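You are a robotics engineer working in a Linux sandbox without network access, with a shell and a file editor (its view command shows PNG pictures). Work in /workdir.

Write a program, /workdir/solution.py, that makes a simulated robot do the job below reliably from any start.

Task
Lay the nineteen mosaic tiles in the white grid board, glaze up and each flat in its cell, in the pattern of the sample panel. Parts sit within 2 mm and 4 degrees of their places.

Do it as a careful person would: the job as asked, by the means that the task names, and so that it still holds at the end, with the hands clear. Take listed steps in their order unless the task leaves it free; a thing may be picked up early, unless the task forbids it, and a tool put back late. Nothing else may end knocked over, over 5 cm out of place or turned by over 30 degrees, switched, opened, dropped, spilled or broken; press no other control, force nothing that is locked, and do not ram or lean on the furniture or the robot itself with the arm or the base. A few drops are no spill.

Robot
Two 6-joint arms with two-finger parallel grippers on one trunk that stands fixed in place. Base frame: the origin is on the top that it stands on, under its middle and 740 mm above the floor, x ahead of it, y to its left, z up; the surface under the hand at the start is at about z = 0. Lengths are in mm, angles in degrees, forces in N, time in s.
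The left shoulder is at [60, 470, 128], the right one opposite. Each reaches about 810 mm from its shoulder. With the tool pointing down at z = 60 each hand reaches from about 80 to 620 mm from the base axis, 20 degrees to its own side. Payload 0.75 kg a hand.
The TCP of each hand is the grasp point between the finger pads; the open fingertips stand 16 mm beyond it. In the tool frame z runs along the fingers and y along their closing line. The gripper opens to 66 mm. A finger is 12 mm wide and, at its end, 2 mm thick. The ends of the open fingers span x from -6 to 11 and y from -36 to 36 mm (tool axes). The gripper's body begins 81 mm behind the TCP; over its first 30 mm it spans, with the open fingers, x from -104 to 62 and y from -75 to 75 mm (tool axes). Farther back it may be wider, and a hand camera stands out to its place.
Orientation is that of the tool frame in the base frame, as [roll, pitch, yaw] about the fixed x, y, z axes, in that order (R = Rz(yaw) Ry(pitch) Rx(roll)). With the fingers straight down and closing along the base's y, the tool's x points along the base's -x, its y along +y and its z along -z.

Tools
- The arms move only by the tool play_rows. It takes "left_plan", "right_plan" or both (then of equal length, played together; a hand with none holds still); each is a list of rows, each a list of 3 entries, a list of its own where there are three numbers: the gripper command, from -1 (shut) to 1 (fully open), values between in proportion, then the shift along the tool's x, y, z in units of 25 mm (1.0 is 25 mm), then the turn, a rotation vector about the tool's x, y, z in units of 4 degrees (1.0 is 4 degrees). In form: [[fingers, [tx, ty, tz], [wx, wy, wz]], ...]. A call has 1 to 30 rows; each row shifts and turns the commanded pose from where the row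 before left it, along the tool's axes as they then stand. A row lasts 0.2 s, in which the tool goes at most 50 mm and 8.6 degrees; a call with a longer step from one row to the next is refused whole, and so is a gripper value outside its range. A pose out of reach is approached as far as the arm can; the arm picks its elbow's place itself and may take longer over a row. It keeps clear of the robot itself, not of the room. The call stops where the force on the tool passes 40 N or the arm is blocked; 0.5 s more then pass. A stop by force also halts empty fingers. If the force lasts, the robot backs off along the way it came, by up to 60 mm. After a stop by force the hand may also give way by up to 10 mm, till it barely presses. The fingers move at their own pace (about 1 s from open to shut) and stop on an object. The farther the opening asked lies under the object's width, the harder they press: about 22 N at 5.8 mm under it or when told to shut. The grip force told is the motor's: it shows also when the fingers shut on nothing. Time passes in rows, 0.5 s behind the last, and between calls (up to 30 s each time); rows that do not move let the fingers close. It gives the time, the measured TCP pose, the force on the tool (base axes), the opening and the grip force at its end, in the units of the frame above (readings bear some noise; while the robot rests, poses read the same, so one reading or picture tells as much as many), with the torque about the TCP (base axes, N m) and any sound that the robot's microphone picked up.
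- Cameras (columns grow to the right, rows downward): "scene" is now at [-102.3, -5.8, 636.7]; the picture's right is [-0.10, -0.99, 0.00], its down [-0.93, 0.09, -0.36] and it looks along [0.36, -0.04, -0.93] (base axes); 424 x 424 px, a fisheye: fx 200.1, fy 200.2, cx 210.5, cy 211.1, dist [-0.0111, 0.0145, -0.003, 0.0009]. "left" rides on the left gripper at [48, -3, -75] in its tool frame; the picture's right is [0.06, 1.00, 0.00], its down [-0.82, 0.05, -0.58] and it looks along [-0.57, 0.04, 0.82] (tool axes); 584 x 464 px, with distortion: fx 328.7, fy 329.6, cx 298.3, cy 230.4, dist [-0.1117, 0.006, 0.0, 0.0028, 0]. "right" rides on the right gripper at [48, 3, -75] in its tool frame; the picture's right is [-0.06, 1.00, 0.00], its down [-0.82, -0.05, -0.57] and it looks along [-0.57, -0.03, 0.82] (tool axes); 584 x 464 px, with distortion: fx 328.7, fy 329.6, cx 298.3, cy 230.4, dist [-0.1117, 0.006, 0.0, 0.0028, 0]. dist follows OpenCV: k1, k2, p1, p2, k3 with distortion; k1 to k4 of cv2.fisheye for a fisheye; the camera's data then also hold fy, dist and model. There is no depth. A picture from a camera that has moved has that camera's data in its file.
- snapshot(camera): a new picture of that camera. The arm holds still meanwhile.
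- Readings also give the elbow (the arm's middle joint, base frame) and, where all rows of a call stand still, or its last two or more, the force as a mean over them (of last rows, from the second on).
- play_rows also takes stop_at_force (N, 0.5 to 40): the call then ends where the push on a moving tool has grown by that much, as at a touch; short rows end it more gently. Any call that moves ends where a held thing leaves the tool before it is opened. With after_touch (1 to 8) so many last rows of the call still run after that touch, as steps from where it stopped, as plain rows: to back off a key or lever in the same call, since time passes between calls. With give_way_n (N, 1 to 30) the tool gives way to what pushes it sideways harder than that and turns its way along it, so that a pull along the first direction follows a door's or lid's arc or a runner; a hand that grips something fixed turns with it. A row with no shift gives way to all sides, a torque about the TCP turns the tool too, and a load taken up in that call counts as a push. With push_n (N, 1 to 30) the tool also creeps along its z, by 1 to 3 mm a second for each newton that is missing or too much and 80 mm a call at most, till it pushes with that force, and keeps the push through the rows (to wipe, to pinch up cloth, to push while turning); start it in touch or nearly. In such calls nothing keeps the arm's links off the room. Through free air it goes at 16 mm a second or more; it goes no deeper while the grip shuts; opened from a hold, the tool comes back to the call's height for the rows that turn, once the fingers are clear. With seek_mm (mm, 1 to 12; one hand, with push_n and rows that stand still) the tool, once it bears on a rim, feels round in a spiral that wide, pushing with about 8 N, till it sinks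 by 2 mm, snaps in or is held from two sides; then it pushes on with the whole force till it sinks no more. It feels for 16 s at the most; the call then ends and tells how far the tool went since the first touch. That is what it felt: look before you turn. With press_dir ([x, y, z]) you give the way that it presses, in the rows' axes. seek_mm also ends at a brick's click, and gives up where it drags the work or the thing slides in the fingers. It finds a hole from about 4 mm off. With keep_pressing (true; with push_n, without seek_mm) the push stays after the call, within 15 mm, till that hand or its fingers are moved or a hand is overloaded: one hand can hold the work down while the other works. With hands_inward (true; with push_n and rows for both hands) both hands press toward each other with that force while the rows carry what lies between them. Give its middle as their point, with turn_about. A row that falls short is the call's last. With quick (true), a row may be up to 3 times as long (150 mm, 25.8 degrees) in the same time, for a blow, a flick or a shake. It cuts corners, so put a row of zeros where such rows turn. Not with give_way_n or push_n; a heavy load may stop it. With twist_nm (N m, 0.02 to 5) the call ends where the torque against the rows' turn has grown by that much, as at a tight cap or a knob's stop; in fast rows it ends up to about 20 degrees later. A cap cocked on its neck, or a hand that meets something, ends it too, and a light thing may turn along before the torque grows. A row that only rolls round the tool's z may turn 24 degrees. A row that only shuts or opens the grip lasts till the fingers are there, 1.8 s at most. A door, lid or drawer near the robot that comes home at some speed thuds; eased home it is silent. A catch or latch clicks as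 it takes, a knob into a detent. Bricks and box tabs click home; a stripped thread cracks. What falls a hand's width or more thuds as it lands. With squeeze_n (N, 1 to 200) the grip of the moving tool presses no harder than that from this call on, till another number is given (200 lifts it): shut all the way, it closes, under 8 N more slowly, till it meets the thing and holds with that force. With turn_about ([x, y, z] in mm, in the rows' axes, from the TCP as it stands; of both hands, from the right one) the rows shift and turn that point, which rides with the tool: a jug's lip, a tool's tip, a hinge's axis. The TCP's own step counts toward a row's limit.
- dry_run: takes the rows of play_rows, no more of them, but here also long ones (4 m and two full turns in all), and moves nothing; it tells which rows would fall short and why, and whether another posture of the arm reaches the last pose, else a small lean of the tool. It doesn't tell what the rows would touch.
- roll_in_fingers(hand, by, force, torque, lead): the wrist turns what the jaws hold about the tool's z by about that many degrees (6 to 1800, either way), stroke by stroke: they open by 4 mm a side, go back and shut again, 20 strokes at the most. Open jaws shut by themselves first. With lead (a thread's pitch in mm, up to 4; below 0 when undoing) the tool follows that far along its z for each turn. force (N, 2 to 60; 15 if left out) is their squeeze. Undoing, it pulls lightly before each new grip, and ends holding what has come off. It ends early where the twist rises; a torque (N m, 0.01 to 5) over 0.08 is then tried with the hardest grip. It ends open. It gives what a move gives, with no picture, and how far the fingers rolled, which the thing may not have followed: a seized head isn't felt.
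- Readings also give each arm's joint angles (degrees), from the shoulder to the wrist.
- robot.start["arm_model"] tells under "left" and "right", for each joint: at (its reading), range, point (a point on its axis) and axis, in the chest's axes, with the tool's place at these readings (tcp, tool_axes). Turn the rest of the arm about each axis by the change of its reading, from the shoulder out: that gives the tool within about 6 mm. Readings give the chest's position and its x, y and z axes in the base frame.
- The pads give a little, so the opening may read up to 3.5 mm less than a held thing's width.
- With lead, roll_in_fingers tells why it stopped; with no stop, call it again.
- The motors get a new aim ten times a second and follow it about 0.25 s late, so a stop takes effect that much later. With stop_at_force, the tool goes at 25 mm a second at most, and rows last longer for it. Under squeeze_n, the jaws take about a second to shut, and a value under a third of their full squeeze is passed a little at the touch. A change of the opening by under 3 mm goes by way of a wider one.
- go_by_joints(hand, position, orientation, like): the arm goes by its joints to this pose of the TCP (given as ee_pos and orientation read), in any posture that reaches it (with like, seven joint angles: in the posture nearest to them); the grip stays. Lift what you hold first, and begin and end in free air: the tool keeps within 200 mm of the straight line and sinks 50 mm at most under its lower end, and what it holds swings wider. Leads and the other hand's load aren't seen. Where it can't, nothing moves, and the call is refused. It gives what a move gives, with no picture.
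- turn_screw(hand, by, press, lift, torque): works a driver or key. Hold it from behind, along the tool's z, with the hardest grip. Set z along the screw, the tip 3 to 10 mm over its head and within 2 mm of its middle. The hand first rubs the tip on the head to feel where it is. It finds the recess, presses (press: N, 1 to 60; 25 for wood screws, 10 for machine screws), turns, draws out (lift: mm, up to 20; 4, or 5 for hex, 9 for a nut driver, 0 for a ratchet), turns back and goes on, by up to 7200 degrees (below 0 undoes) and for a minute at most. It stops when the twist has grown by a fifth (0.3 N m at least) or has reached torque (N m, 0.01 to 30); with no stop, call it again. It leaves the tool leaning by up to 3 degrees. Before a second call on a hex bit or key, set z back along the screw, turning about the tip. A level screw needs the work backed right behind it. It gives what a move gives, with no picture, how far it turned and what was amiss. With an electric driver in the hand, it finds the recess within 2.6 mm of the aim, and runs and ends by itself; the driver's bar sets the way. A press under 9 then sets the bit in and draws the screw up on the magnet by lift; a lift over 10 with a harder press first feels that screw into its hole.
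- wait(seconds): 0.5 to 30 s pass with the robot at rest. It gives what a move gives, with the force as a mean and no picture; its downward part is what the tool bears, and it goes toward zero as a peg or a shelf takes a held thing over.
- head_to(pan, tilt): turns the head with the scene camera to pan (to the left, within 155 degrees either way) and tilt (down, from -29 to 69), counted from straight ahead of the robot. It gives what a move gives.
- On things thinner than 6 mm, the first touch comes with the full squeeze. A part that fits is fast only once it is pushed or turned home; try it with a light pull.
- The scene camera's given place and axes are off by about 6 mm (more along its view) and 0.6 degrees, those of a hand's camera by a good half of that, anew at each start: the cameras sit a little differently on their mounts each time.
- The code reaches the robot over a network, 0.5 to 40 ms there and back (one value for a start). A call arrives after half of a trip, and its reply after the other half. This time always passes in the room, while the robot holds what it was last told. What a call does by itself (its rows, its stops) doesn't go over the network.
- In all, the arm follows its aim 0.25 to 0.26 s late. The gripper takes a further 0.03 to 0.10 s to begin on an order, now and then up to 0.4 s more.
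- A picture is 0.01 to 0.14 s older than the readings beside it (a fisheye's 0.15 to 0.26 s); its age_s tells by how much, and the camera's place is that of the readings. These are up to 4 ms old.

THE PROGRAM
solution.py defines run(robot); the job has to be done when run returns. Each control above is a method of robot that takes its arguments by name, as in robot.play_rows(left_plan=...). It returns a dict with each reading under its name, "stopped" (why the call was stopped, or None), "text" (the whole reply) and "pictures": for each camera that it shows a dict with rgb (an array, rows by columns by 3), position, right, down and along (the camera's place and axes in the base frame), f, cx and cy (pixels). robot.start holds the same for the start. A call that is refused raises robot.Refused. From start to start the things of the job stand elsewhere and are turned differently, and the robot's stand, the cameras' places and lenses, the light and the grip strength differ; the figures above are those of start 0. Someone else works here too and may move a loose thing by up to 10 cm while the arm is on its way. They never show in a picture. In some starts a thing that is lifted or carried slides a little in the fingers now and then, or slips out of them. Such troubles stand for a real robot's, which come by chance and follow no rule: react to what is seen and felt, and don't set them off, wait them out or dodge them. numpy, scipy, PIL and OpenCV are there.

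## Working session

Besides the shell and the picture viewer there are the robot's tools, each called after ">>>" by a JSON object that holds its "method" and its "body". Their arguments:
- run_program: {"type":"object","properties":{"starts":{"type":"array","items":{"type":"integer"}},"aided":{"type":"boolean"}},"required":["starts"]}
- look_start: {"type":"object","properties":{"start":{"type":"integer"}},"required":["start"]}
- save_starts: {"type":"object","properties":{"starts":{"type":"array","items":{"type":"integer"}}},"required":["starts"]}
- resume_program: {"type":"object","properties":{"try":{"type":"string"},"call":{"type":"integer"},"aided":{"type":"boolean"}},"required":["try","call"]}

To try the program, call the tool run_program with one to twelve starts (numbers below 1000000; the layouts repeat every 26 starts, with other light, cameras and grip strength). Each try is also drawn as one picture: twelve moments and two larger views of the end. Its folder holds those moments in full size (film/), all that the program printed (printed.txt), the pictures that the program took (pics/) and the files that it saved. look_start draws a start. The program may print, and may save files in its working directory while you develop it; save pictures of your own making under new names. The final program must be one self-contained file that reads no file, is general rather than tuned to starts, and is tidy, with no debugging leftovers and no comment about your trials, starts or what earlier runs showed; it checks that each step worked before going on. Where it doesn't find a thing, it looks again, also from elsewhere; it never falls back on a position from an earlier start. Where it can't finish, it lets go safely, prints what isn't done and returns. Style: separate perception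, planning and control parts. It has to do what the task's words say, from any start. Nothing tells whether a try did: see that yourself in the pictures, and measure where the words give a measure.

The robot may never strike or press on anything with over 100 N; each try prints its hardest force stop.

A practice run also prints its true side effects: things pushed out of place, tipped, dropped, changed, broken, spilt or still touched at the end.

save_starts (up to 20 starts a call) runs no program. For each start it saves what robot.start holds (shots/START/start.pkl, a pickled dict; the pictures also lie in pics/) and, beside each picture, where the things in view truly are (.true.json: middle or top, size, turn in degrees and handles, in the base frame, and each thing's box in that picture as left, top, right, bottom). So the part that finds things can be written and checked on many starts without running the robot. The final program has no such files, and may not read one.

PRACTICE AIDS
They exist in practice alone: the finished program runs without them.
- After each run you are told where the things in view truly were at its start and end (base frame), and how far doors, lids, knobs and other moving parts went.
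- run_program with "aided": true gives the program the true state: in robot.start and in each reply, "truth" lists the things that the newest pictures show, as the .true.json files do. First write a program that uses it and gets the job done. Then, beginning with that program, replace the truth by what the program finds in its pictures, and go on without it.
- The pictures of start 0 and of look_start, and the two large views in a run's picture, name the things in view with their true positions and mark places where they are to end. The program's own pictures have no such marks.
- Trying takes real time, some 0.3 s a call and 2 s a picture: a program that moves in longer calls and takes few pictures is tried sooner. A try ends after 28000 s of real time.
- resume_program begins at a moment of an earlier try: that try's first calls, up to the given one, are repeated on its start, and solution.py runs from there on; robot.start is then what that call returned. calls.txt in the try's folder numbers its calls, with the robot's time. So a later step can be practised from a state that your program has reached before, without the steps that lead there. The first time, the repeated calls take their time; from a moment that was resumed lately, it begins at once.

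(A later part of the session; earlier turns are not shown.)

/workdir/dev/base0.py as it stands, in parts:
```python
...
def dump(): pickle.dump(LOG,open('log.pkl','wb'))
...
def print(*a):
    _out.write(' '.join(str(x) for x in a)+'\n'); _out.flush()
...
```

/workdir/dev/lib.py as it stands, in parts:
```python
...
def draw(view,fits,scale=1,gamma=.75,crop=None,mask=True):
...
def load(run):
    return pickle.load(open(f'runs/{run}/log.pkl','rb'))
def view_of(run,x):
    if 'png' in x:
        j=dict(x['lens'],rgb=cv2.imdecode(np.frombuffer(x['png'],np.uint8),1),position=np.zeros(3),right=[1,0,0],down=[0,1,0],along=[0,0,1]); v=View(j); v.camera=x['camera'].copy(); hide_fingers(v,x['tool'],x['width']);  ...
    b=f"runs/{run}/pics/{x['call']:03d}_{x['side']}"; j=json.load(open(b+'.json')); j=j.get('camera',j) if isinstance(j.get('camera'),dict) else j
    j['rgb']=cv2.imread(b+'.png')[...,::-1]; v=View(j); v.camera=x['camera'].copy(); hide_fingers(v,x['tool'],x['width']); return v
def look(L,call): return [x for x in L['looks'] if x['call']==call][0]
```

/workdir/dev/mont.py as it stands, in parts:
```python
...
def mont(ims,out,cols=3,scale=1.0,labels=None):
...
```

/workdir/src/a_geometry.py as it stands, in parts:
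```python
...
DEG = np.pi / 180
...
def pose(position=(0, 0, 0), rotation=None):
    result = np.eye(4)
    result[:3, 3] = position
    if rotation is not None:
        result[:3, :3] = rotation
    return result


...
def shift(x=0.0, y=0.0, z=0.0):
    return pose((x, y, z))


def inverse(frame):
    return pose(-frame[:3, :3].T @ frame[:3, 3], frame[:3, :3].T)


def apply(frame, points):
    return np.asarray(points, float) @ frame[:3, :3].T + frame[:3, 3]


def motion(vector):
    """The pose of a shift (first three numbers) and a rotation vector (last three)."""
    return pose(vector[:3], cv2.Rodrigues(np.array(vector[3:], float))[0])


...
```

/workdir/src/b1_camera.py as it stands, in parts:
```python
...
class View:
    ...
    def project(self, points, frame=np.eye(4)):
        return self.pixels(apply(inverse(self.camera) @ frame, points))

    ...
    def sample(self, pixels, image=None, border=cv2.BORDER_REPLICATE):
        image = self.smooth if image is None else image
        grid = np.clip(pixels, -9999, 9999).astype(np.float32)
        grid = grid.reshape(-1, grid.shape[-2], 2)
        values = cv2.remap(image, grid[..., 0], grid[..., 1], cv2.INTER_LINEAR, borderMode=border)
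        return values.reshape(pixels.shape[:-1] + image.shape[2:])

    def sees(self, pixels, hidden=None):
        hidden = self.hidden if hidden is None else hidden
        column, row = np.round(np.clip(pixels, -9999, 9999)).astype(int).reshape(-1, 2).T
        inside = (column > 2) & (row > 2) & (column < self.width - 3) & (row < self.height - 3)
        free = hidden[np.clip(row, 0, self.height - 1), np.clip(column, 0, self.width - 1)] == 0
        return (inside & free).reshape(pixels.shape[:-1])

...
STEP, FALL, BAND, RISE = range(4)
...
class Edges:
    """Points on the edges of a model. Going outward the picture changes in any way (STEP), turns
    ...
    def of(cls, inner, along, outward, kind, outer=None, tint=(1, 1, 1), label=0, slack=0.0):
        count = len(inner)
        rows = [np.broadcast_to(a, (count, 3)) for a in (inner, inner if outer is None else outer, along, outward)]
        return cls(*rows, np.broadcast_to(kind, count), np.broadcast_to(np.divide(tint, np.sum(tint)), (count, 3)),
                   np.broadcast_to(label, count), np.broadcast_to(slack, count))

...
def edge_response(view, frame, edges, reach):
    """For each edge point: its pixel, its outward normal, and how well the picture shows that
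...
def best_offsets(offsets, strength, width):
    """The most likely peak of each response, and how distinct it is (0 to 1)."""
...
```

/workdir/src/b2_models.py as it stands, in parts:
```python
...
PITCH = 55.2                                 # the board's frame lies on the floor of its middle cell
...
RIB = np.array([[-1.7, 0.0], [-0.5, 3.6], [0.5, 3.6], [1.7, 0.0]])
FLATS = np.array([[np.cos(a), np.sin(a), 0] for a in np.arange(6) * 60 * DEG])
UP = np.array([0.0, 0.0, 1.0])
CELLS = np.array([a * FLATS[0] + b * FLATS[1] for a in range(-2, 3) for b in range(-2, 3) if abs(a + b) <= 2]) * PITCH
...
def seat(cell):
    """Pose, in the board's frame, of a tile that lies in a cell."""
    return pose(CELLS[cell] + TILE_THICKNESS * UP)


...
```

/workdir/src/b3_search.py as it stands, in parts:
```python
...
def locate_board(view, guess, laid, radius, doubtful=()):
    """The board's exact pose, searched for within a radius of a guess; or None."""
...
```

```bash
cd /workdir && grep -v '^ ' runs/010_start1/out.txt | cut -c1-330 | head -24; rm -f v/a.png; python3 - <<'E'
exec(open('/workdir/dev/lib.py').read())
R='010_start1'; L=load(R)
ims=[]
for x in L['looks'][:4]:
    v=view_of(R,x); ims.append(draw(v,[],2.6,crop=(120,40,470,330),mask=False,gamma=.6))
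mont(ims,'v/a.png',2,1)
E
```

```text
[2]   anchor left [-54.7   6.    0.  110.5   0.5  59.8 -51.6]
[3] [340.2 212.1  56.1] 1.3440688934311886 9.457017168103672 72.24998149518623
[6]   board fit 0.9 158 rival -0.28 offset 1.3
[7] [292.3 211.8  55.9] -5.9490150366838925 3.790183466754247 68.73545144533695
[10]   board fit 0.89 192 rival -0.22 offset 1.2
[11] [277.2 196.7  55.9] -5.9490150366838925 9.711673521180066 68.73545144533695
[14]   board fit 0.87 154 rival -0.22 offset 1.4
[15] [325.2 196.7  55.9] 0.05098496331610747 6.618029326483242 68.73545144533695
[18]   board fit 0.88 121 rival -0.27 offset 0.9
[19] [361.8 174.7  56. ] 34.6938565740315 46.895628501811814 118.0
[22]   board fit 0.91 139 rival -0.18 offset 0.7
[23] [369.5 171.1  53.5] 35.15731004957519 30.69175785224801 91.25612281737291
[26]   board fit 0.87 103 rival -0.15 offset 0.6
[27] [222.9 410.6  55.7] -3.164529065998849 1.6916341646116122 65.18591167425852
[30]   board fit 0.0 0 rival 0.0 offset 0.0
[31] [228.1 428.6  55.7] -3.164529065998849 1.3441611864949619 65.18591167425852
[33] TEXT left hand out of reach, approached as far as the arm can: row 4 (row 4: the arm would meet the robot's body; short by 8.0 mm and 0.0 degrees) | left joints allow a turn about the tool's z of: [0.0, -40.0]
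[34]   anchor left [ 11.4 -50.3   0.  165.6 -30.1  45.7  62.1]
[35] CRASH Traceback (most recent call last):
<run_path>.Setback: the left arm fell short of its aim
```

View /workdir/v/a.png

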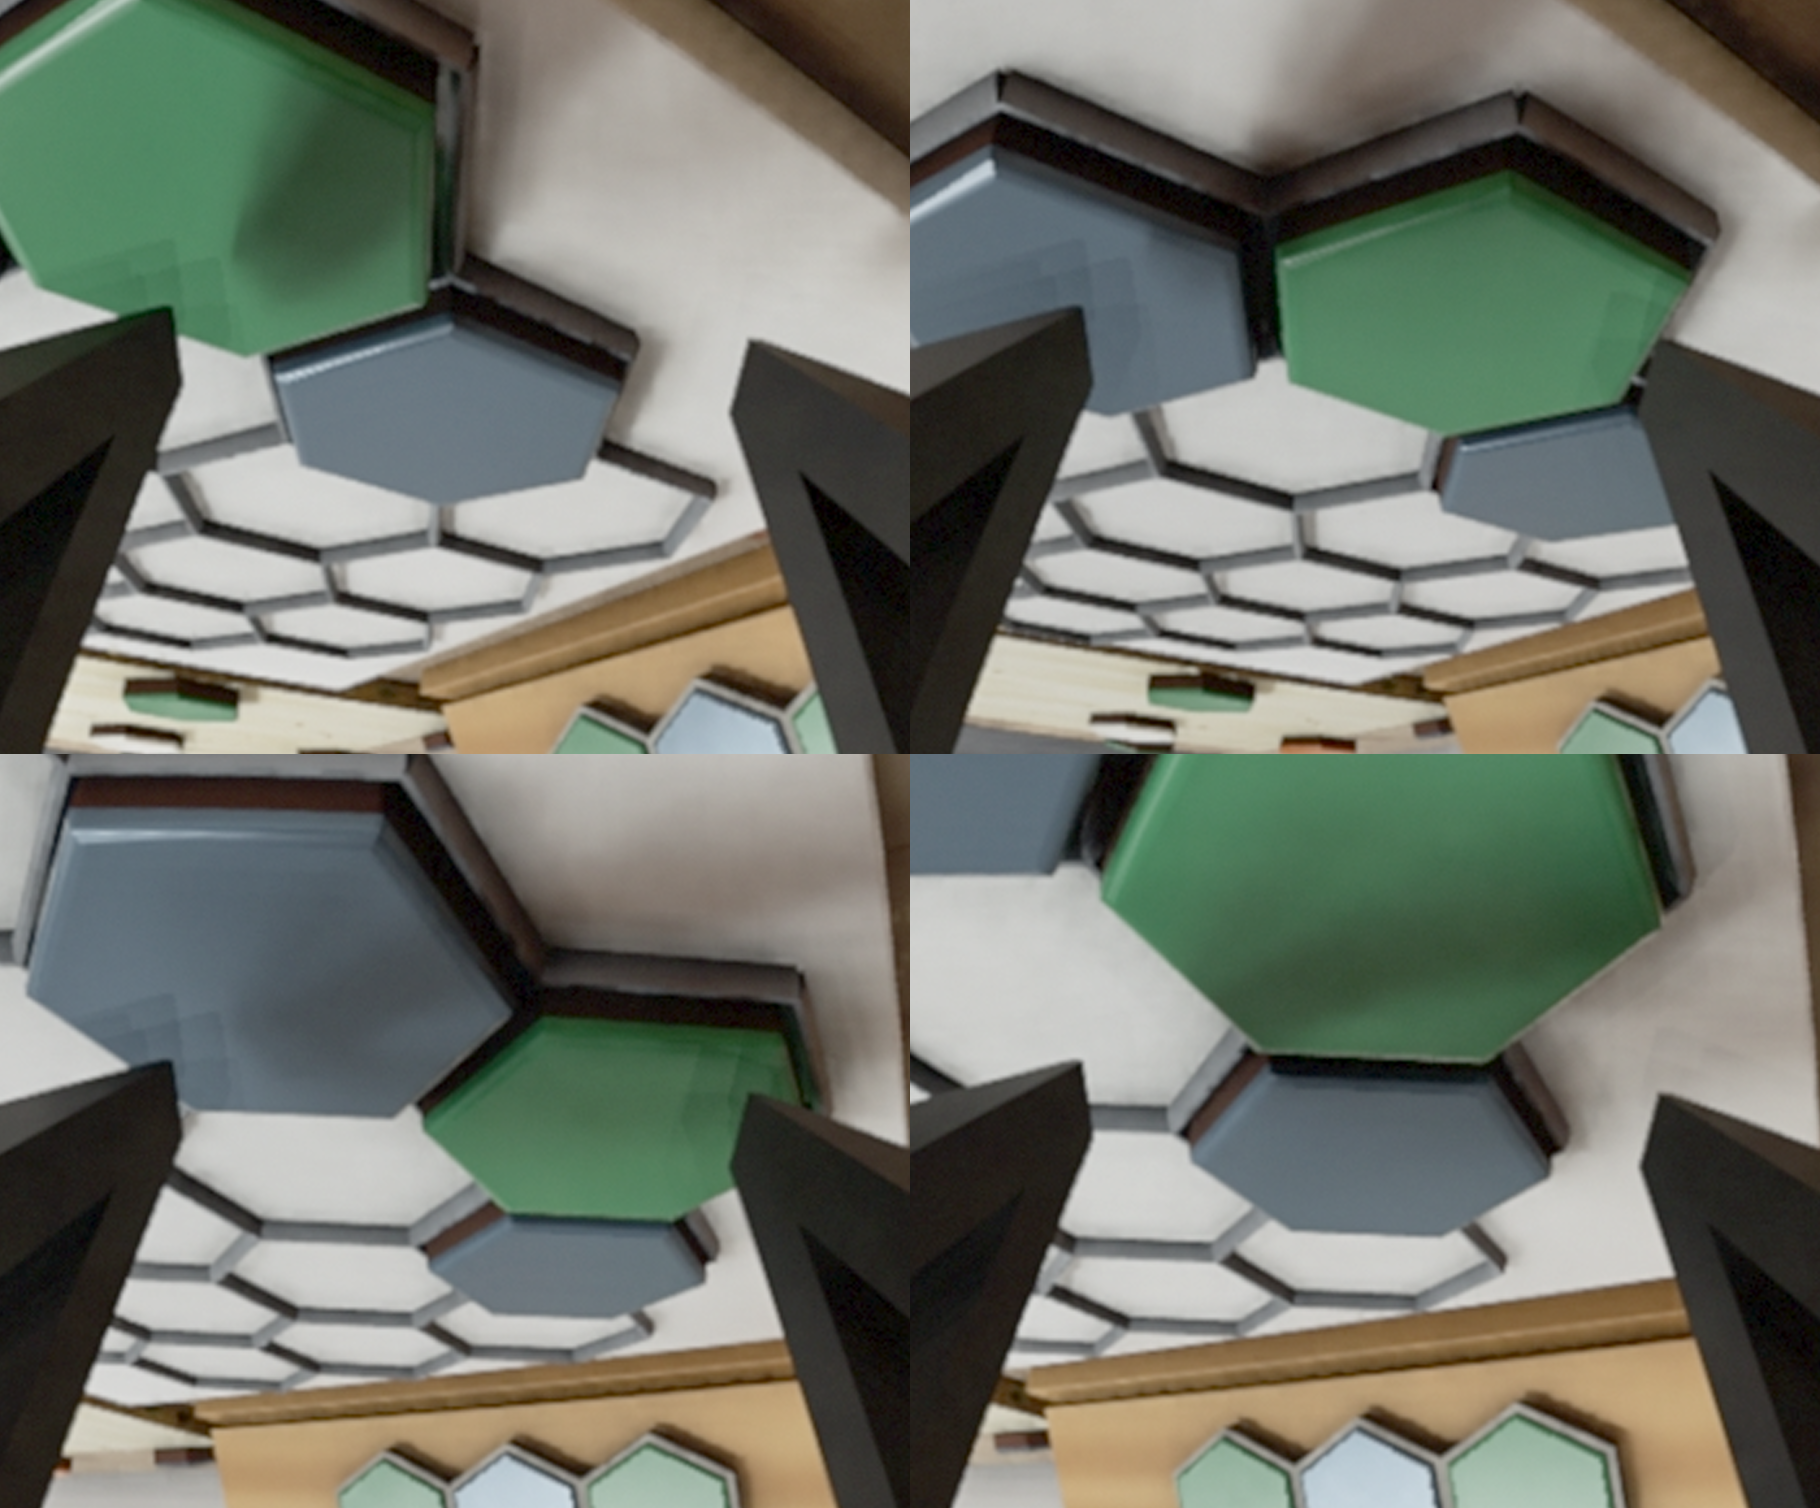

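```bash
cd /workdir && python3 - <<'E'
# give the first run's logs their pictures
import pickle,glob,json,cv2,numpy as np
for R in ('008_start1','008_start20'):
    L=pickle.load(open(f'runs/{R}/log.pkl','rb'))
    fs=[f for f in sorted(glob.glob(f'runs/{R}/pics/*.png')) if 'scene' not in f and '000_' not in f]
    print(len(fs),len(L['looks']))
    for f,x in zip(fs,L['looks']):
        j=json.load(open(f[:-3]+'json')); x['lens']={k:j[k] for k in('f','fy','cx','cy','dist')}; x['png']=cv2.imencode('.png',cv2.imread(f)[...,::-1])[1].tobytes()
    pickle.dump(L,open(f'runs/{R}/log.pkl','wb'))
E
cat > dev/t16.py <<'E'
exec(open('dev/lib.py').read())
# measure both edges of free ribs in close views; bundle-fit the profile
V=[]
for R,sel in (('010_start1',lambda x:x['call']<28),('008_start1',lambda x:x['call'] in(9,11,15,17,25,27,29,33,79,116)),('008_start20',lambda x:8<x['call']<36)):
    for x in load(R)['looks']:
        if not sel(x): continue
        v=view_of(R,x); taken=[18,17,15] if x['call']>50 or R[:3]=='010' else []
        f=locate_board(v,x['board'],{},15,taken)
        if f is None: continue
        e=f.edges[(f.edges.label==-1)&(f.support>.5)]
        mid=e.inner.copy(); 
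        # rib centre line
        C=np.array([c+n*PITCH/2 for c in CELLS for n in FLATS]); k=np.linalg.norm(mid[:,None,:2]-C[:,:2],axis=2).argmin(1)
        mid=C[k]+e.along*np.sum((mid-C[k])*e.along,1)[:,None]
        e1=Edges.of(e.inner,e.along,e.outward,FALL); e2=Edges.of(e.outer,e.along,e.outward,RISE)
        out=[]
        for ee in (e1,e2):
            at,nm,off,st=edge_response(v,f.frame,ee,3); o,cl=best_offsets(off,st,3); out.append((at+nm*o[:,None],nm,cl))
        w=np.sum((out[1][0]-out[0][0])*out[0][1],1); ok=(w>4)&(out[0][2]>.9)&(out[1][2]>.9)
        if ok.sum()>15: V.append((v,f.frame,mid[ok],e.outward[ok],[(a[ok],b[ok]) for a,b,c in out]))
print(len(V),[len(x[2]) for x in V])
def res(p,split=False):
    b,t,h,bias=p[:4]; P=np.array([[-b,0],[-t,h],[t,h],[b,0]]); r=[];ang=[]
    for i,(v,F,mid,n,out) in enumerate(V):
        F=F@motion(p[4+6*i:10+6*i]*[1,1,1,.01,.01,.01]); eye=apply(inverse(F),v.camera[:3,3]); d=np.sum((eye-mid)*n,1)
        be=(P[:,0]-d[:,None])/(eye[2]-P[:,1]); rr=[]
        for k,(px,nm),sg in zip((be.argmin(1),be.argmax(1)),out,(-1,1)):
            rr.append(np.sum((px-v.project(mid+n*P[k,:1]+UP*P[k,1:],F))*nm,1)-sg*bias)
        r+=rr; ang.append(np.c_[np.abs(np.arctan2(d,eye[2]))/DEG,rr[1]-rr[0]])
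    return np.concatenate(ang) if split else np.concatenate(r)
r=least_squares(res,np.r_[1.7,.5,3.6,0,np.zeros(6*len(V))],loss='soft_l1',f_scale=.4); print('b,t,h,bias',r.x[:4],r.fun.std())
a=res(r.x,True)
for lo in range(0,75,8): m=(a[:,0]>=lo)&(a[:,0]<lo+8); print(lo,m.sum(),np.median(a[m,1]).round(2) if m.any() else '')
print(r.x[4:].reshape(-1,6)[:,2])
E
python3 dev/t16.py
```

```text
55 55
67 67
26 [59, 75, 53, 46, 66, 42, 109, 55, 103, 73, 123, 100, 107, 48, 100, 78, 111, 49, 64, 103, 79, 26, 155, 114, 116, 61]
b,t,h,bias [1.56 0.   3.26 0.2 ] 0.5178285517744967
0 424 -0.15
8 295 0.28
16 194 -0.15
24 257 -0.25
32 275 -0.0
40 212 0.1
48 176 0.09
56 134 0.01
64 117 -0.1
72 31 -0.15
[ 0.2   0.24  0.23  0.34  0.3   0.4   0.19 -0.04  0.29 -0.04  0.13  0.1   0.07  0.19  0.06  0.25  0.21  0.1   0.18  0.21  0.09  0.04  0.21  0.27  0.13  0.1 ]
```

```bash
cd /workdir && python3 - <<'E'
exec(open('/workdir/dev/lib.py').read())
for R in ('008_start1','008_start20'):
    L=load(R)
    for x in L['looks']:
        n=[a for t,a in x['notes'] if t=='seating']
        if n:
            p=(x['board']@seat(n[0][0]))[:3,3]; t=min(x['truth'],key=lambda t:np.linalg.norm(p-t['centre'])); b=[t for t in x['truth'] if t['name']=='grid board'][0]
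            print(x['call'],n[0],t)
    if R=='008_start1':
        for c in (135,142,145,170,177,191,212):
            x=look(L,c); p=(x['tool']@x['held']@shift(z=-5.25))[:3,3]; t=min(x['truth'],key=lambda t:np.linalg.norm(p-t['centre'])); print('   ',c,p,t['centre'],t['yaw'],t['tilt'],t['foot_top_z'])
E
grep -E 'MOVE|lay|held tips|SETB|near|seating' runs/008_start20/out.txt | cut -c1-120
```

```text
79 [18, 'green', array([-0.81, -0.27, -0.7 ]), array([ 0.78, -0.46, -0.47]), 0.98] {'name': 'grid board', 'centre': [313.0, 93.0, 10.0], 'size': [300.0, 280.0, 21.0], 'yaw': -90.0, 'tilt': 0, 'foot_top_z': [0.0, 21.0]}
116 [17, 'blue', array([-0.9 , -0.28, -0.39]), array([-0.4 , -0.44,  0.1 ]), 0.89] {'name': 'mosaic tile', 'centre': [361.0, 176.0, 21.0], 'size': [51.0, 59.0, 10.0], 'yaw': -90.0, 'tilt': 0, 'foot_top_z': [16.0, 27.0]}
149 [15, 'blue', array([1.52, 1.52, 4.16]), array([ 1.65,  3.29, -0.53]), 0.93] {'name': 'mosaic tile', 'centre': [361.0, 176.0, 21.0], 'size': [51.0, 59.0, 10.0], 'yaw': -90.0, 'tilt': 0, 'foot_top_z': [16.0, 27.0]}
    135 [264.   176.48  28.91] [361.0, 176.0, 21.0] -90.0 0 [16.0, 27.0]
    142 [266.67 176.99  40.16] [361.0, 176.0, 21.0] -90.0 0 [16.0, 27.0]
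    145 [264.69 176.44  28.26] [361.0, 176.0, 21.0] -90.0 0 [16.0, 27.0]
    170 [405.92 148.22  26.44] [407.0, 147.0, 26.0] 150.0 1 [20.0, 31.0]
    177 [406.65 148.48  26.7 ] [408.0, 147.0, 26.0] 150.0 1 [20.0, 32.0]
    191 [406.02 147.34  27.38] [407.0, 146.0, 26.0] 150.0 2 [20.0, 33.0]
    212 [406.82 148.24  25.03] [408.0, 147.0, 24.0] 150.0 2 [17.0, 31.0]
116 [16, 'green', array([ 0.39, -0.07, -0.17]), array([-0.77,  1.09,  0.82]), 0.97] {'name': 'mosaic tile', 'centre': [207.0, 215.0, 21.0], 'size': [51.0, 59.0, 10.0], 'yaw': 116.0, 'tilt': 0, 'foot_top_z': [16.0, 27.0]}
164 [12, 'blue', array([1.2 , 0.14, 1.93]), array([-2.35, -0.23,  0.39]), 0.91] {'name': 'mosaic tile', 'centre': [207.0, 215.0, 21.0], 'size': [51.0, 59.0, 10.0], 'yaw': 116.0, 'tilt': 0, 'foot_top_z': [16.0, 27.0]}
193 [7, 'green', array([ 2.4 , -2.29,  4.3 ]), array([2.48, 0.3 , 0.03]), 0.9] {'name': 'grid board', 'centre': [253.0, 114.0, 10.0], 'size': [300.0, 280.0, 21.0], 'yaw': 175.0, 'tilt': 0, 'foot_top_z': [0.0, 21.0]}
[74] MOVE 0 left green [462.6 374.1  23.4] tilt 14 pitch 0 cell 16 cost -0.5
[79]   near [-0.   2.7 11.1] 1.1 [466.5 378.4  26.2]
[85]   held tips [ 0.4  0.3 -5.6] pitch 0.1 roll -0.9 yaw -0.5 w 49.7
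[88]   held tips [ 0.5  0.  -5.9] pitch -1.9 roll -1.5 yaw -0.7 w 49.7
[88]   lay 0 [ 0.4  0.7 31.8  1.5  1.   0.2] 4.5
[91]   held tips [ 0.2 -0.1 -6.1] pitch -1.2 roll -0.8 yaw -0.7 w 49.7
[91]   lay 1 [-1.1  0.9  0.  -0.6 -0.1 -0.3] 4.7
[98]   held tips [ 0.1  0.2 -5.9] pitch -1.0 roll 0.1 yaw -0.2 w 49.7
[98]   lay 2 [ 0.4  1.2 -0.  -1.6  0.2 -0.2] 4.4
[105]   held tips [ 0.  -0.1 -6.1] pitch -1.0 roll -0.5 yaw -0.4 w 49.7
[105]   lay 3 [-0.6  0.7 -0.2 -0.5 -1.3  0.3] 4.7
[112]   held tips [ 0.1  0.1 -6. ] pitch -1.0 roll -0.1 yaw -0.3 w 49.7
[112]   lay 4 [-0.   0.9 -0.3 -0.8 -1.  -0.1] 4.6
[116]   seating 16 green [ 0.4 -0.1 -0.2] [-0.8  1.1  0.8] 0.97
[116] MOVE 1 left blue [436.2 579.1   8.5] tilt 0 pitch 0 cell 12 cost -0.1
[120]   near [-2.   1.5 10.1] 1.5 [440.4 580.5  10.7]
[125]   held tips [ 0.   2.1 -4.8] pitch -0.0 roll -0.5 yaw -0.3 w 49.9
[127]   held tips [ 0.   2.2 -4.8] pitch -0.4 roll -0.9 yaw -0.5 w 49.9
[127]   lay 0 [-1.   1.5 30.8  0.6 -0.   0.1] 4.0
[132]   held tips [-0.2  1.9 -5.4] pitch -1.2 roll 0.3 yaw 0.1 w 49.9
[132]   lay 1 [-0.9  0.5  0.9 -0.3  1.7 -0.4] 4.0
[139]   held tips [ 0.1  1.8 -5.2] pitch -0.2 roll -0.7 yaw -0.3 w 49.9
[139]   lay 2 [-1.2  0.3  0.3  1.  -1.   0.5] 4.0
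[146]   held tips [ 0.8  1.4 -5.5] pitch 0.4 roll -3.3 yaw -1.2 w 49.9
[146]   lay 3 [-1.7  0.3 -0.3  3.1 -3.2  0.8] 4.0
[153]   held tips [-0.1  2.  -5.1] pitch -0.7 roll -0.1 yaw -0.1 w 49.9
[153]   lay 4 [ 0.8  0.5  0.1 -0.5  1.1 -1. ] 4.0
[160]   held tips [ 0.2  1.6 -5.3] pitch -0.0 roll -1.6 yaw -0.8 w 49.9
[160]   lay 5 [-0.8  0.4  0.7  0.1  0.4  0.7] 4.0
[164]   seating 12 blue [1.2 0.1 1.9] [-2.3 -0.2  0.4] 0.91
[164] MOVE 2 left green [189.5 315.2  12.5] tilt 0 pitch 0 cell 7 cost 0.3
[168]   near [-3.4  0.9 10.9] 1.2 [192.3 315.   11.3]
[174]   held tips [-1.   0.6 -5.4] pitch 0.0 roll -0.9 yaw -0.2 w 49.8
[176]   held tips [-1.1  0.6 -5.2] pitch 0.5 roll -1.4 yaw -0.3 w 49.8
[176]   lay 0 [ 1.4  1.4 34.8 -0.7 -1.   0. ] 4.0
[182]   held tips [-0.7  0.4 -6. ] pitch -0.5 roll -1.4 yaw -0.1 w 49.8
[182]   lay 1 [-2.6  0.3  1.6  1.2  1.1  0.9] 4.5
[189]   held tips [-1.   0.5 -5.4] pitch 0.2 roll -1.1 yaw -0.2 w 49.8
[189]   lay 2 [-0.4  0.2  0.   0.5  0.2  0.5] 4.0
[193]   seating 7 green [ 2.4 -2.3  4.3] [2.5 0.3 0. ] 0.9
[193] MOVE 3 left blue [ 232.4 -129.    21.8] tilt 31 pitch 10 cell 17 cost 2.6
[195] MOVE 3 left blue [ 233.7 -129.2   18.8] tilt 24 pitch 20 cell 17 cost 2.8
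[199]   near [ 2.9  0.9 14.1] 36.6 [ 231.8 -128.8   19.6]
[209]   held tips [ 0.7  1.  -6.2] pitch 16.1 roll -8.4 yaw -0.6 w 50.4
[211]   held tips [ 1.9  0.8 -8. ] pitch 19.7 roll -4.6 yaw 0.1 w 50.4
[211]   lay 0 [ 1.9  2.2 33.1 -4.3  5.3 -1.3] 7.0
[213]   held tips [ 1.9  0.8 -8. ] pitch 20.3 roll -4.8 yaw 0.0 w 50.4
[213]   lay 1 [-0.2  1.1 14.9 -0.5 -0.  -0.5] 7.0
[216]   held tips [ 2.   0.5 -8.8] pitch 18.1 roll -6.2 yaw -0.2 w 50.4
[216]   lay 2 [-1.1  0.8  1.2  1.9 -1.5 -0.2] 7.0
[223]   held tips [ 2.   0.5 -8.9] pitch 17.5 roll -6.7 yaw -0.1 w 50.4
[223]   lay 3 [-0.4  1.  -0.8  1.5 -0.  -0.1] 7.0
[230]   held tips [ 2.3  0.2 -9.5] pitch 18.6 roll -5.9 yaw -0.3 w 50.4
[230]   lay 4 [-0.4  1.2  0.6 -0.   1.4  0.5] 7.0
[237]   held tips [ 2.4  0.1 -9.6] pitch 20.3 roll -4.3 yaw -0.5 w 50.4
[237]   lay 5 [-0.4  1.6  0.6 -2.   3.5  0.4] 7.0
[244]   held tips [ 2.3  0.3 -9.2] pitch 23.1 roll -4.2 yaw -0.4 w 50.4
[244]   lay 6 [-1.2  1.5  0.2 -3.9  0.6  0.2] 7.0
[251]   held tips [ 2.1  0.3 -9.1] pitch 18.6 roll -7.1 yaw -0.6 w 50.4
[251]   lay 7 [-1.3  0.3 -0.4  3.6 -2.  -0.1] 7.0
[254] SETBACK a tile doesn't come to rest over its place
```

```bash
cd /workdir && cat > dev/t17.py <<'E'
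exec(open('dev/lib.py').read())
RIB[:]=[[-1.56,0],[-.05,3.3],[.05,3.3],[1.56,0]]
rows=[];ims=[]
for R,sel in (('010_start1',lambda x:x['call']<28),('008_start1',lambda x:x['call'] in(79,116,149))):
    for x in load(R)['looks']:
        if not sel(x): continue
        v=view_of(R,x); f=locate_board(v,x['board'],{},15,[18,17,15]); F=f.frame@pose(CELLS[18]); eye=apply(inverse(F),v.camera[:3,3])
        g=v.smooth[...,1]-(v.smooth[...,0]+v.smooth[...,2])/2
        for k,n in enumerate(FLATS):
            rho=np.arange(17,34,.1); al=np.cross(UP,n)
            px=v.project(np.array([[n*r+al*a+UP*9 for r in rho] for a in np.linspace(-8,8,9)]),F)
            ok=v.sees(px).all(1)
            if ok.sum()<4: continue
            pr=np.median(v.sample(px[ok],g),0); hi=np.median(pr[:30]); lo=np.median(pr[-25:])
            # last crossing at half of the level just inside
            d=-np.gradient(cv2.GaussianBlur(pr[None],(0,0),2)[0]); i=d[35:].argmax()+35
            rows.append((x['call'],k,rho[i],np.arctan2(eye@n-rho[i],eye[2]-9),np.linalg.norm(eye)))
rows=np.array(rows); rows=rows[np.argsort(rows[:,3])]
def prof(p,a):
    r1,z1,r2,z2=p[:4]; t=np.tan(a)
    return np.where(a>0,r1+(9-z1)*t,np.maximum(r1+(9-z1)*t,r2+(9-z2)*t))
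def res(p): return rows[:,2]-prof(p,rows[:,3])-FLATS[rows[:,1].astype(int),:2]@p[4:6]
r=least_squares(res,[25.5,8,23,10.5,0,0],loss='soft_l1',f_scale=.2); print(r.x)
for w,e in zip(rows,r.fun): print(int(w[0]),int(w[1]),round(w[3]/DEG),round(w[2]-FLATS[int(w[1]),:2]@r.x[4:6],2),round(e,2),end=' | ')
E
python3 dev/t17.py
```

```text
[25.56  8.12 22.17 10.8  -0.65  0.73]
14 4 -64 25.91 -0.03 | 10 4 -61 25.51 0.13 | 10 3 -57 24.75 -0.18 | 18 4 -54 24.71 0.06 | 6 4 -48 25.21 0.62 | 18 5 -43 23.76 -1.0 | 149 5 -42 25.66 0.89 | 14 3 -41 24.85 0.06 | 18 3 -40 25.75 0.93 | 6 2 -38 25.24 0.37 | 149 4 -34 25.91 0.94 | 79 4 -27 25.41 0.3 | 79 3 -27 24.95 -0.16 | 22 2 -26 25.44 0.32 | 116 2 -19 24.64 -0.61 | 22 3 -19 25.15 -0.1 | 79 5 -12 25.66 0.29 | 79 2 -11 24.64 -0.75 | 10 2 -9 25.34 -0.09 | 116 3 -6 25.35 -0.11 | 22 4 -6 25.11 -0.36 | 26 5 -2 24.26 -1.28 | 116 5 -1 25.66 0.11 | 26 3 0 25.55 -0.01 | 22 5 0 24.66 -0.91 | 6 5 2 25.36 -0.23 | 149 3 2 25.25 -0.34 | 116 4 3 25.91 0.3 | 18 0 4 24.85 -0.77 | 79 0 5 25.35 -0.3 | 79 1 6 24.89 -0.76 | 18 2 8 26.94 1.26 | 26 4 11 24.91 -0.82 | 6 1 19 25.79 -0.08 | 149 2 27 25.44 -0.57 | 6 0 37 26.55 0.33 | 10 0 37 26.55 0.33 | 14 2 38 26.84 0.59 | 10 1 44 26.99 0.57 | 14 1 51 27.79 1.13 | 
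```

```bash
cd /workdir && wc -l src/*.py dev/*.py && cat src/a_geometry.py
```

```text
   158 src/a_geometry.py
   195 src/b1_camera.py
   141 src/b2_models.py
   285 src/b3_search.py
   214 src/c_planning.py
   169 src/d_control.py
   357 src/e_task.py
    40 dev/base0.py
    41 dev/exp4.py
    15 dev/exp5.py
    37 dev/geo0.py
    22 dev/kin0.py
    26 dev/lib.py
    52 dev/logger.py
    15 dev/mont.py
    12 dev/t1.py
    26 dev/t10.py
    27 dev/t11.py
    20 dev/t12.py
    14 dev/t13.py
    18 dev/t14.py
    10 dev/t15.py
    34 dev/t16.py
    24 dev/t17.py
    64 dev/t2.py
     8 dev/t3.py
    15 dev/t4.py
    24 dev/t5.py
     8 dev/t6.py
    16 dev/t7.py
    25 dev/t8.py
    38 dev/t9.py
  2150 total
import itertools
from collections import Counter
from dataclasses import dataclass, field, replace

import cv2
import numpy as np
from scipy.optimize import least_squares
from scipy.spatial.transform import Rotation

# ======================================================================
# Geometry. Lengths are in mm, angles in radians, poses are 4 x 4 matrices.
# ======================================================================

DEG = np.pi / 180
SIDES = ("left", "right")


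def pose(position=(0, 0, 0), rotation=None):
    result = np.eye(4)
    result[:3, 3] = position
    if rotation is not None:
        result[:3, :3] = rotation
    return result


def turn(axis, angle):
    """The pose that turns about the x, y or z axis (0, 1 or 2)."""
    i, j = (axis + 1) % 3, (axis + 2) % 3
    result = np.eye(4)
    result[i, i] = result[j, j] = np.cos(angle)
    result[j, i] = np.sin(angle)
    result[i, j] = -result[j, i]
    return result


def shift(x=0.0, y=0.0, z=0.0):
    return pose((x, y, z))


def inverse(frame):
    return pose(-frame[:3, :3].T @ frame[:3, 3], frame[:3, :3].T)


def apply(frame, points):
    return np.asarray(points, float) @ frame[:3, :3].T + frame[:3, 3]


def motion(vector):
    """The pose of a shift (first three numbers) and a rotation vector (last three)."""
    return pose(vector[:3], cv2.Rodrigues(np.array(vector[3:], float))[0])


def rotation_vector(rotation):
    return Rotation.from_matrix(rotation[:3, :3]).as_rotvec()


def difference(target, origin):
    """Shift and rotation vector, in the outer axes, that lead from origin to target."""
    return np.r_[target[:3, 3] - origin[:3, 3], rotation_vector(target[:3, :3] @ origin[:3, :3].T)]


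def wrap(angle, period=2 * np.pi):
    return (angle + period / 2) % period - period / 2


def unit(vectors):
    return vectors / (np.linalg.norm(vectors, axis=-1, keepdims=True) + 1e-12)


def yaw_of(frame):
    return np.arctan2(-frame[0, 1], frame[1, 1])


def tilt_of(frame):
    return np.arccos(min(1.0, abs(frame[2, 2])))


def tool_down(position, yaw, pitch=0.0):
    """A tool that points down, its camera facing along yaw; pitch lifts the camera."""
    return pose(position) @ turn(2, yaw) @ turn(1, np.pi + pitch)


class Kinematics:
    """Closed-form model of one arm: waist, shoulder, elbow and a three-joint wrist."""

    UPPER, ELBOW_OFFSET, FOREARM, HAND = 300.0, 60.0, 300.0, 199.7
    LOW = np.array([-170, -98, 28, -80, 14, -166]) * DEG
    HIGH = np.array([170, 66, 170, 80, 120, 166]) * DEG

    def __init__(self, shoulder):
        self.shoulder = np.array(shoulder, float)

    def forward(self, q):
        return (pose(self.shoulder) @ turn(2, q[0]) @ turn(1, q[1])
                @ shift(self.ELBOW_OFFSET, 0, self.UPPER) @ turn(1, q[2] - np.pi / 2)
                @ shift(self.FOREARM) @ turn(0, q[3]) @ turn(1, q[4]) @ turn(0, q[5])
                @ shift(self.HAND) @ turn(1, np.pi / 2))

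    def joints(self, tool):
        """Joint angles for a tool pose; the arm is stretched if the pose is too far."""
        wrist = tool[:3, 3] - self.HAND * tool[:3, 2] - self.shoulder
        radius, span = np.hypot(wrist[0], wrist[1]), np.linalg.norm(wrist)
        upper = np.hypot(self.UPPER, self.ELBOW_OFFSET)
        bend = (upper ** 2 + span ** 2 - self.FOREARM ** 2) / (2 * upper * span)
        lean = np.arctan2(radius, wrist[2]) - np.arccos(np.clip(bend, -1, 1))
        waist = np.arctan2(wrist[1], wrist[0])
        shoulder = lean - np.arctan2(self.ELBOW_OFFSET, self.UPPER)
        forearm = np.arctan2(radius - upper * np.sin(lean), wrist[2] - upper * np.cos(lean))
        w = (turn(2, waist) @ turn(1, forearm - np.pi / 2)).T[:3, :3] @ (tool @ turn(1, -np.pi / 2))[:3, :3]
        return np.array([waist, shoulder, forearm - shoulder, np.arctan2(w[1, 0], -w[2, 0]),
                         np.arccos(np.clip(w[0, 0], -1, 1)), np.arctan2(w[0, 1], w[0, 2])])

    def leeway(self, q):
        """How far the joint that is nearest to its limit can still turn."""
        return min((q - self.LOW).min(), (self.HIGH - q).min())

    def jacobian(self, q, point):
        """Motion of a point of the tool, and the tool's turn, for each joint."""
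        at = self.forward(q) @ point
        return np.column_stack([difference(self.forward(q + 1e-5 * e) @ point, at) / 1e-5 for e in np.eye(6)])

    def levers(self, q):
        """Level distances (m) from the shoulder, elbow and wrist to the tool."""
        hand = self.HAND * (np.cos(q[4]) * np.sin(q[1] + q[2]) + np.sin(q[4]) * np.cos(q[3]) * np.cos(q[1] + q[2]))
        forearm = self.FOREARM * np.sin(q[1] + q[2])
        upper = self.UPPER * np.sin(q[1]) + self.ELBOW_OFFSET * np.cos(q[1])
        return np.array([upper, forearm, hand]) / 1000

    def error(self, q, terms):
        """True minus read joint angles, from six offsets and the give of three joints under gravity."""
        upper, forearm, hand = self.levers(q)
        give = terms[6:] * [upper + 0.6 * forearm + 0.3 * hand, forearm + 0.5 * hand, hand]
        return terms[:6] + [0, give[0], give[1], 0, give[2], 0]

    def polar(self, tool):
        """Azimuth, radius and height about the shoulder, and the tool's yaw from that azimuth."""
        x, y, _ = tool[:3, 3] - self.shoulder
        azimuth, roll = np.arctan2(y, x), self.joints(tool)[5]
        return np.array([azimuth, np.hypot(x, y), tool[2, 3], wrap(yaw_of(tool) - azimuth + roll) - roll])

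    def from_polar(self, azimuth, radius, z, yaw):
        return shift(*self.shoulder[:2]) @ turn(2, azimuth) @ shift(radius, 0, z) @ turn(2, yaw)

    def sweep(self, start, end, step, angle_step=6 * DEG):
        """Poses from start to end on a spiral about the shoulder, without winding the wrist up."""
        a, b = self.polar(start), self.polar(end)
        lean_a, lean_b = (turn(2, -yaw_of(t))[:3, :3] @ t[:3, :3] for t in (start, end))
        lean = rotation_vector(lean_b @ lean_a.T)
        d = b - a
        length = np.linalg.norm([d[0] * max(a[1], b[1]), d[1], d[2]])
        angle = np.hypot(max(abs(d[0] + d[3]), abs(d[3])), np.linalg.norm(lean))
        count = int(1.2 * max(length / step, angle / angle_step)) + 1
        shares = np.arange(1, count + 1) / count
        return [self.from_polar(*(a + t * d)) @ motion(np.r_[0, 0, 0, t * lean]) @ pose(rotation=lean_a)
                for t in shares - 0.1 * np.sin(2 * np.pi * shares)]

    def elbow(self, q):
        return apply(pose(self.shoulder) @ turn(2, q[0]) @ turn(1, q[1]), (0, 0, self.UPPER))
```

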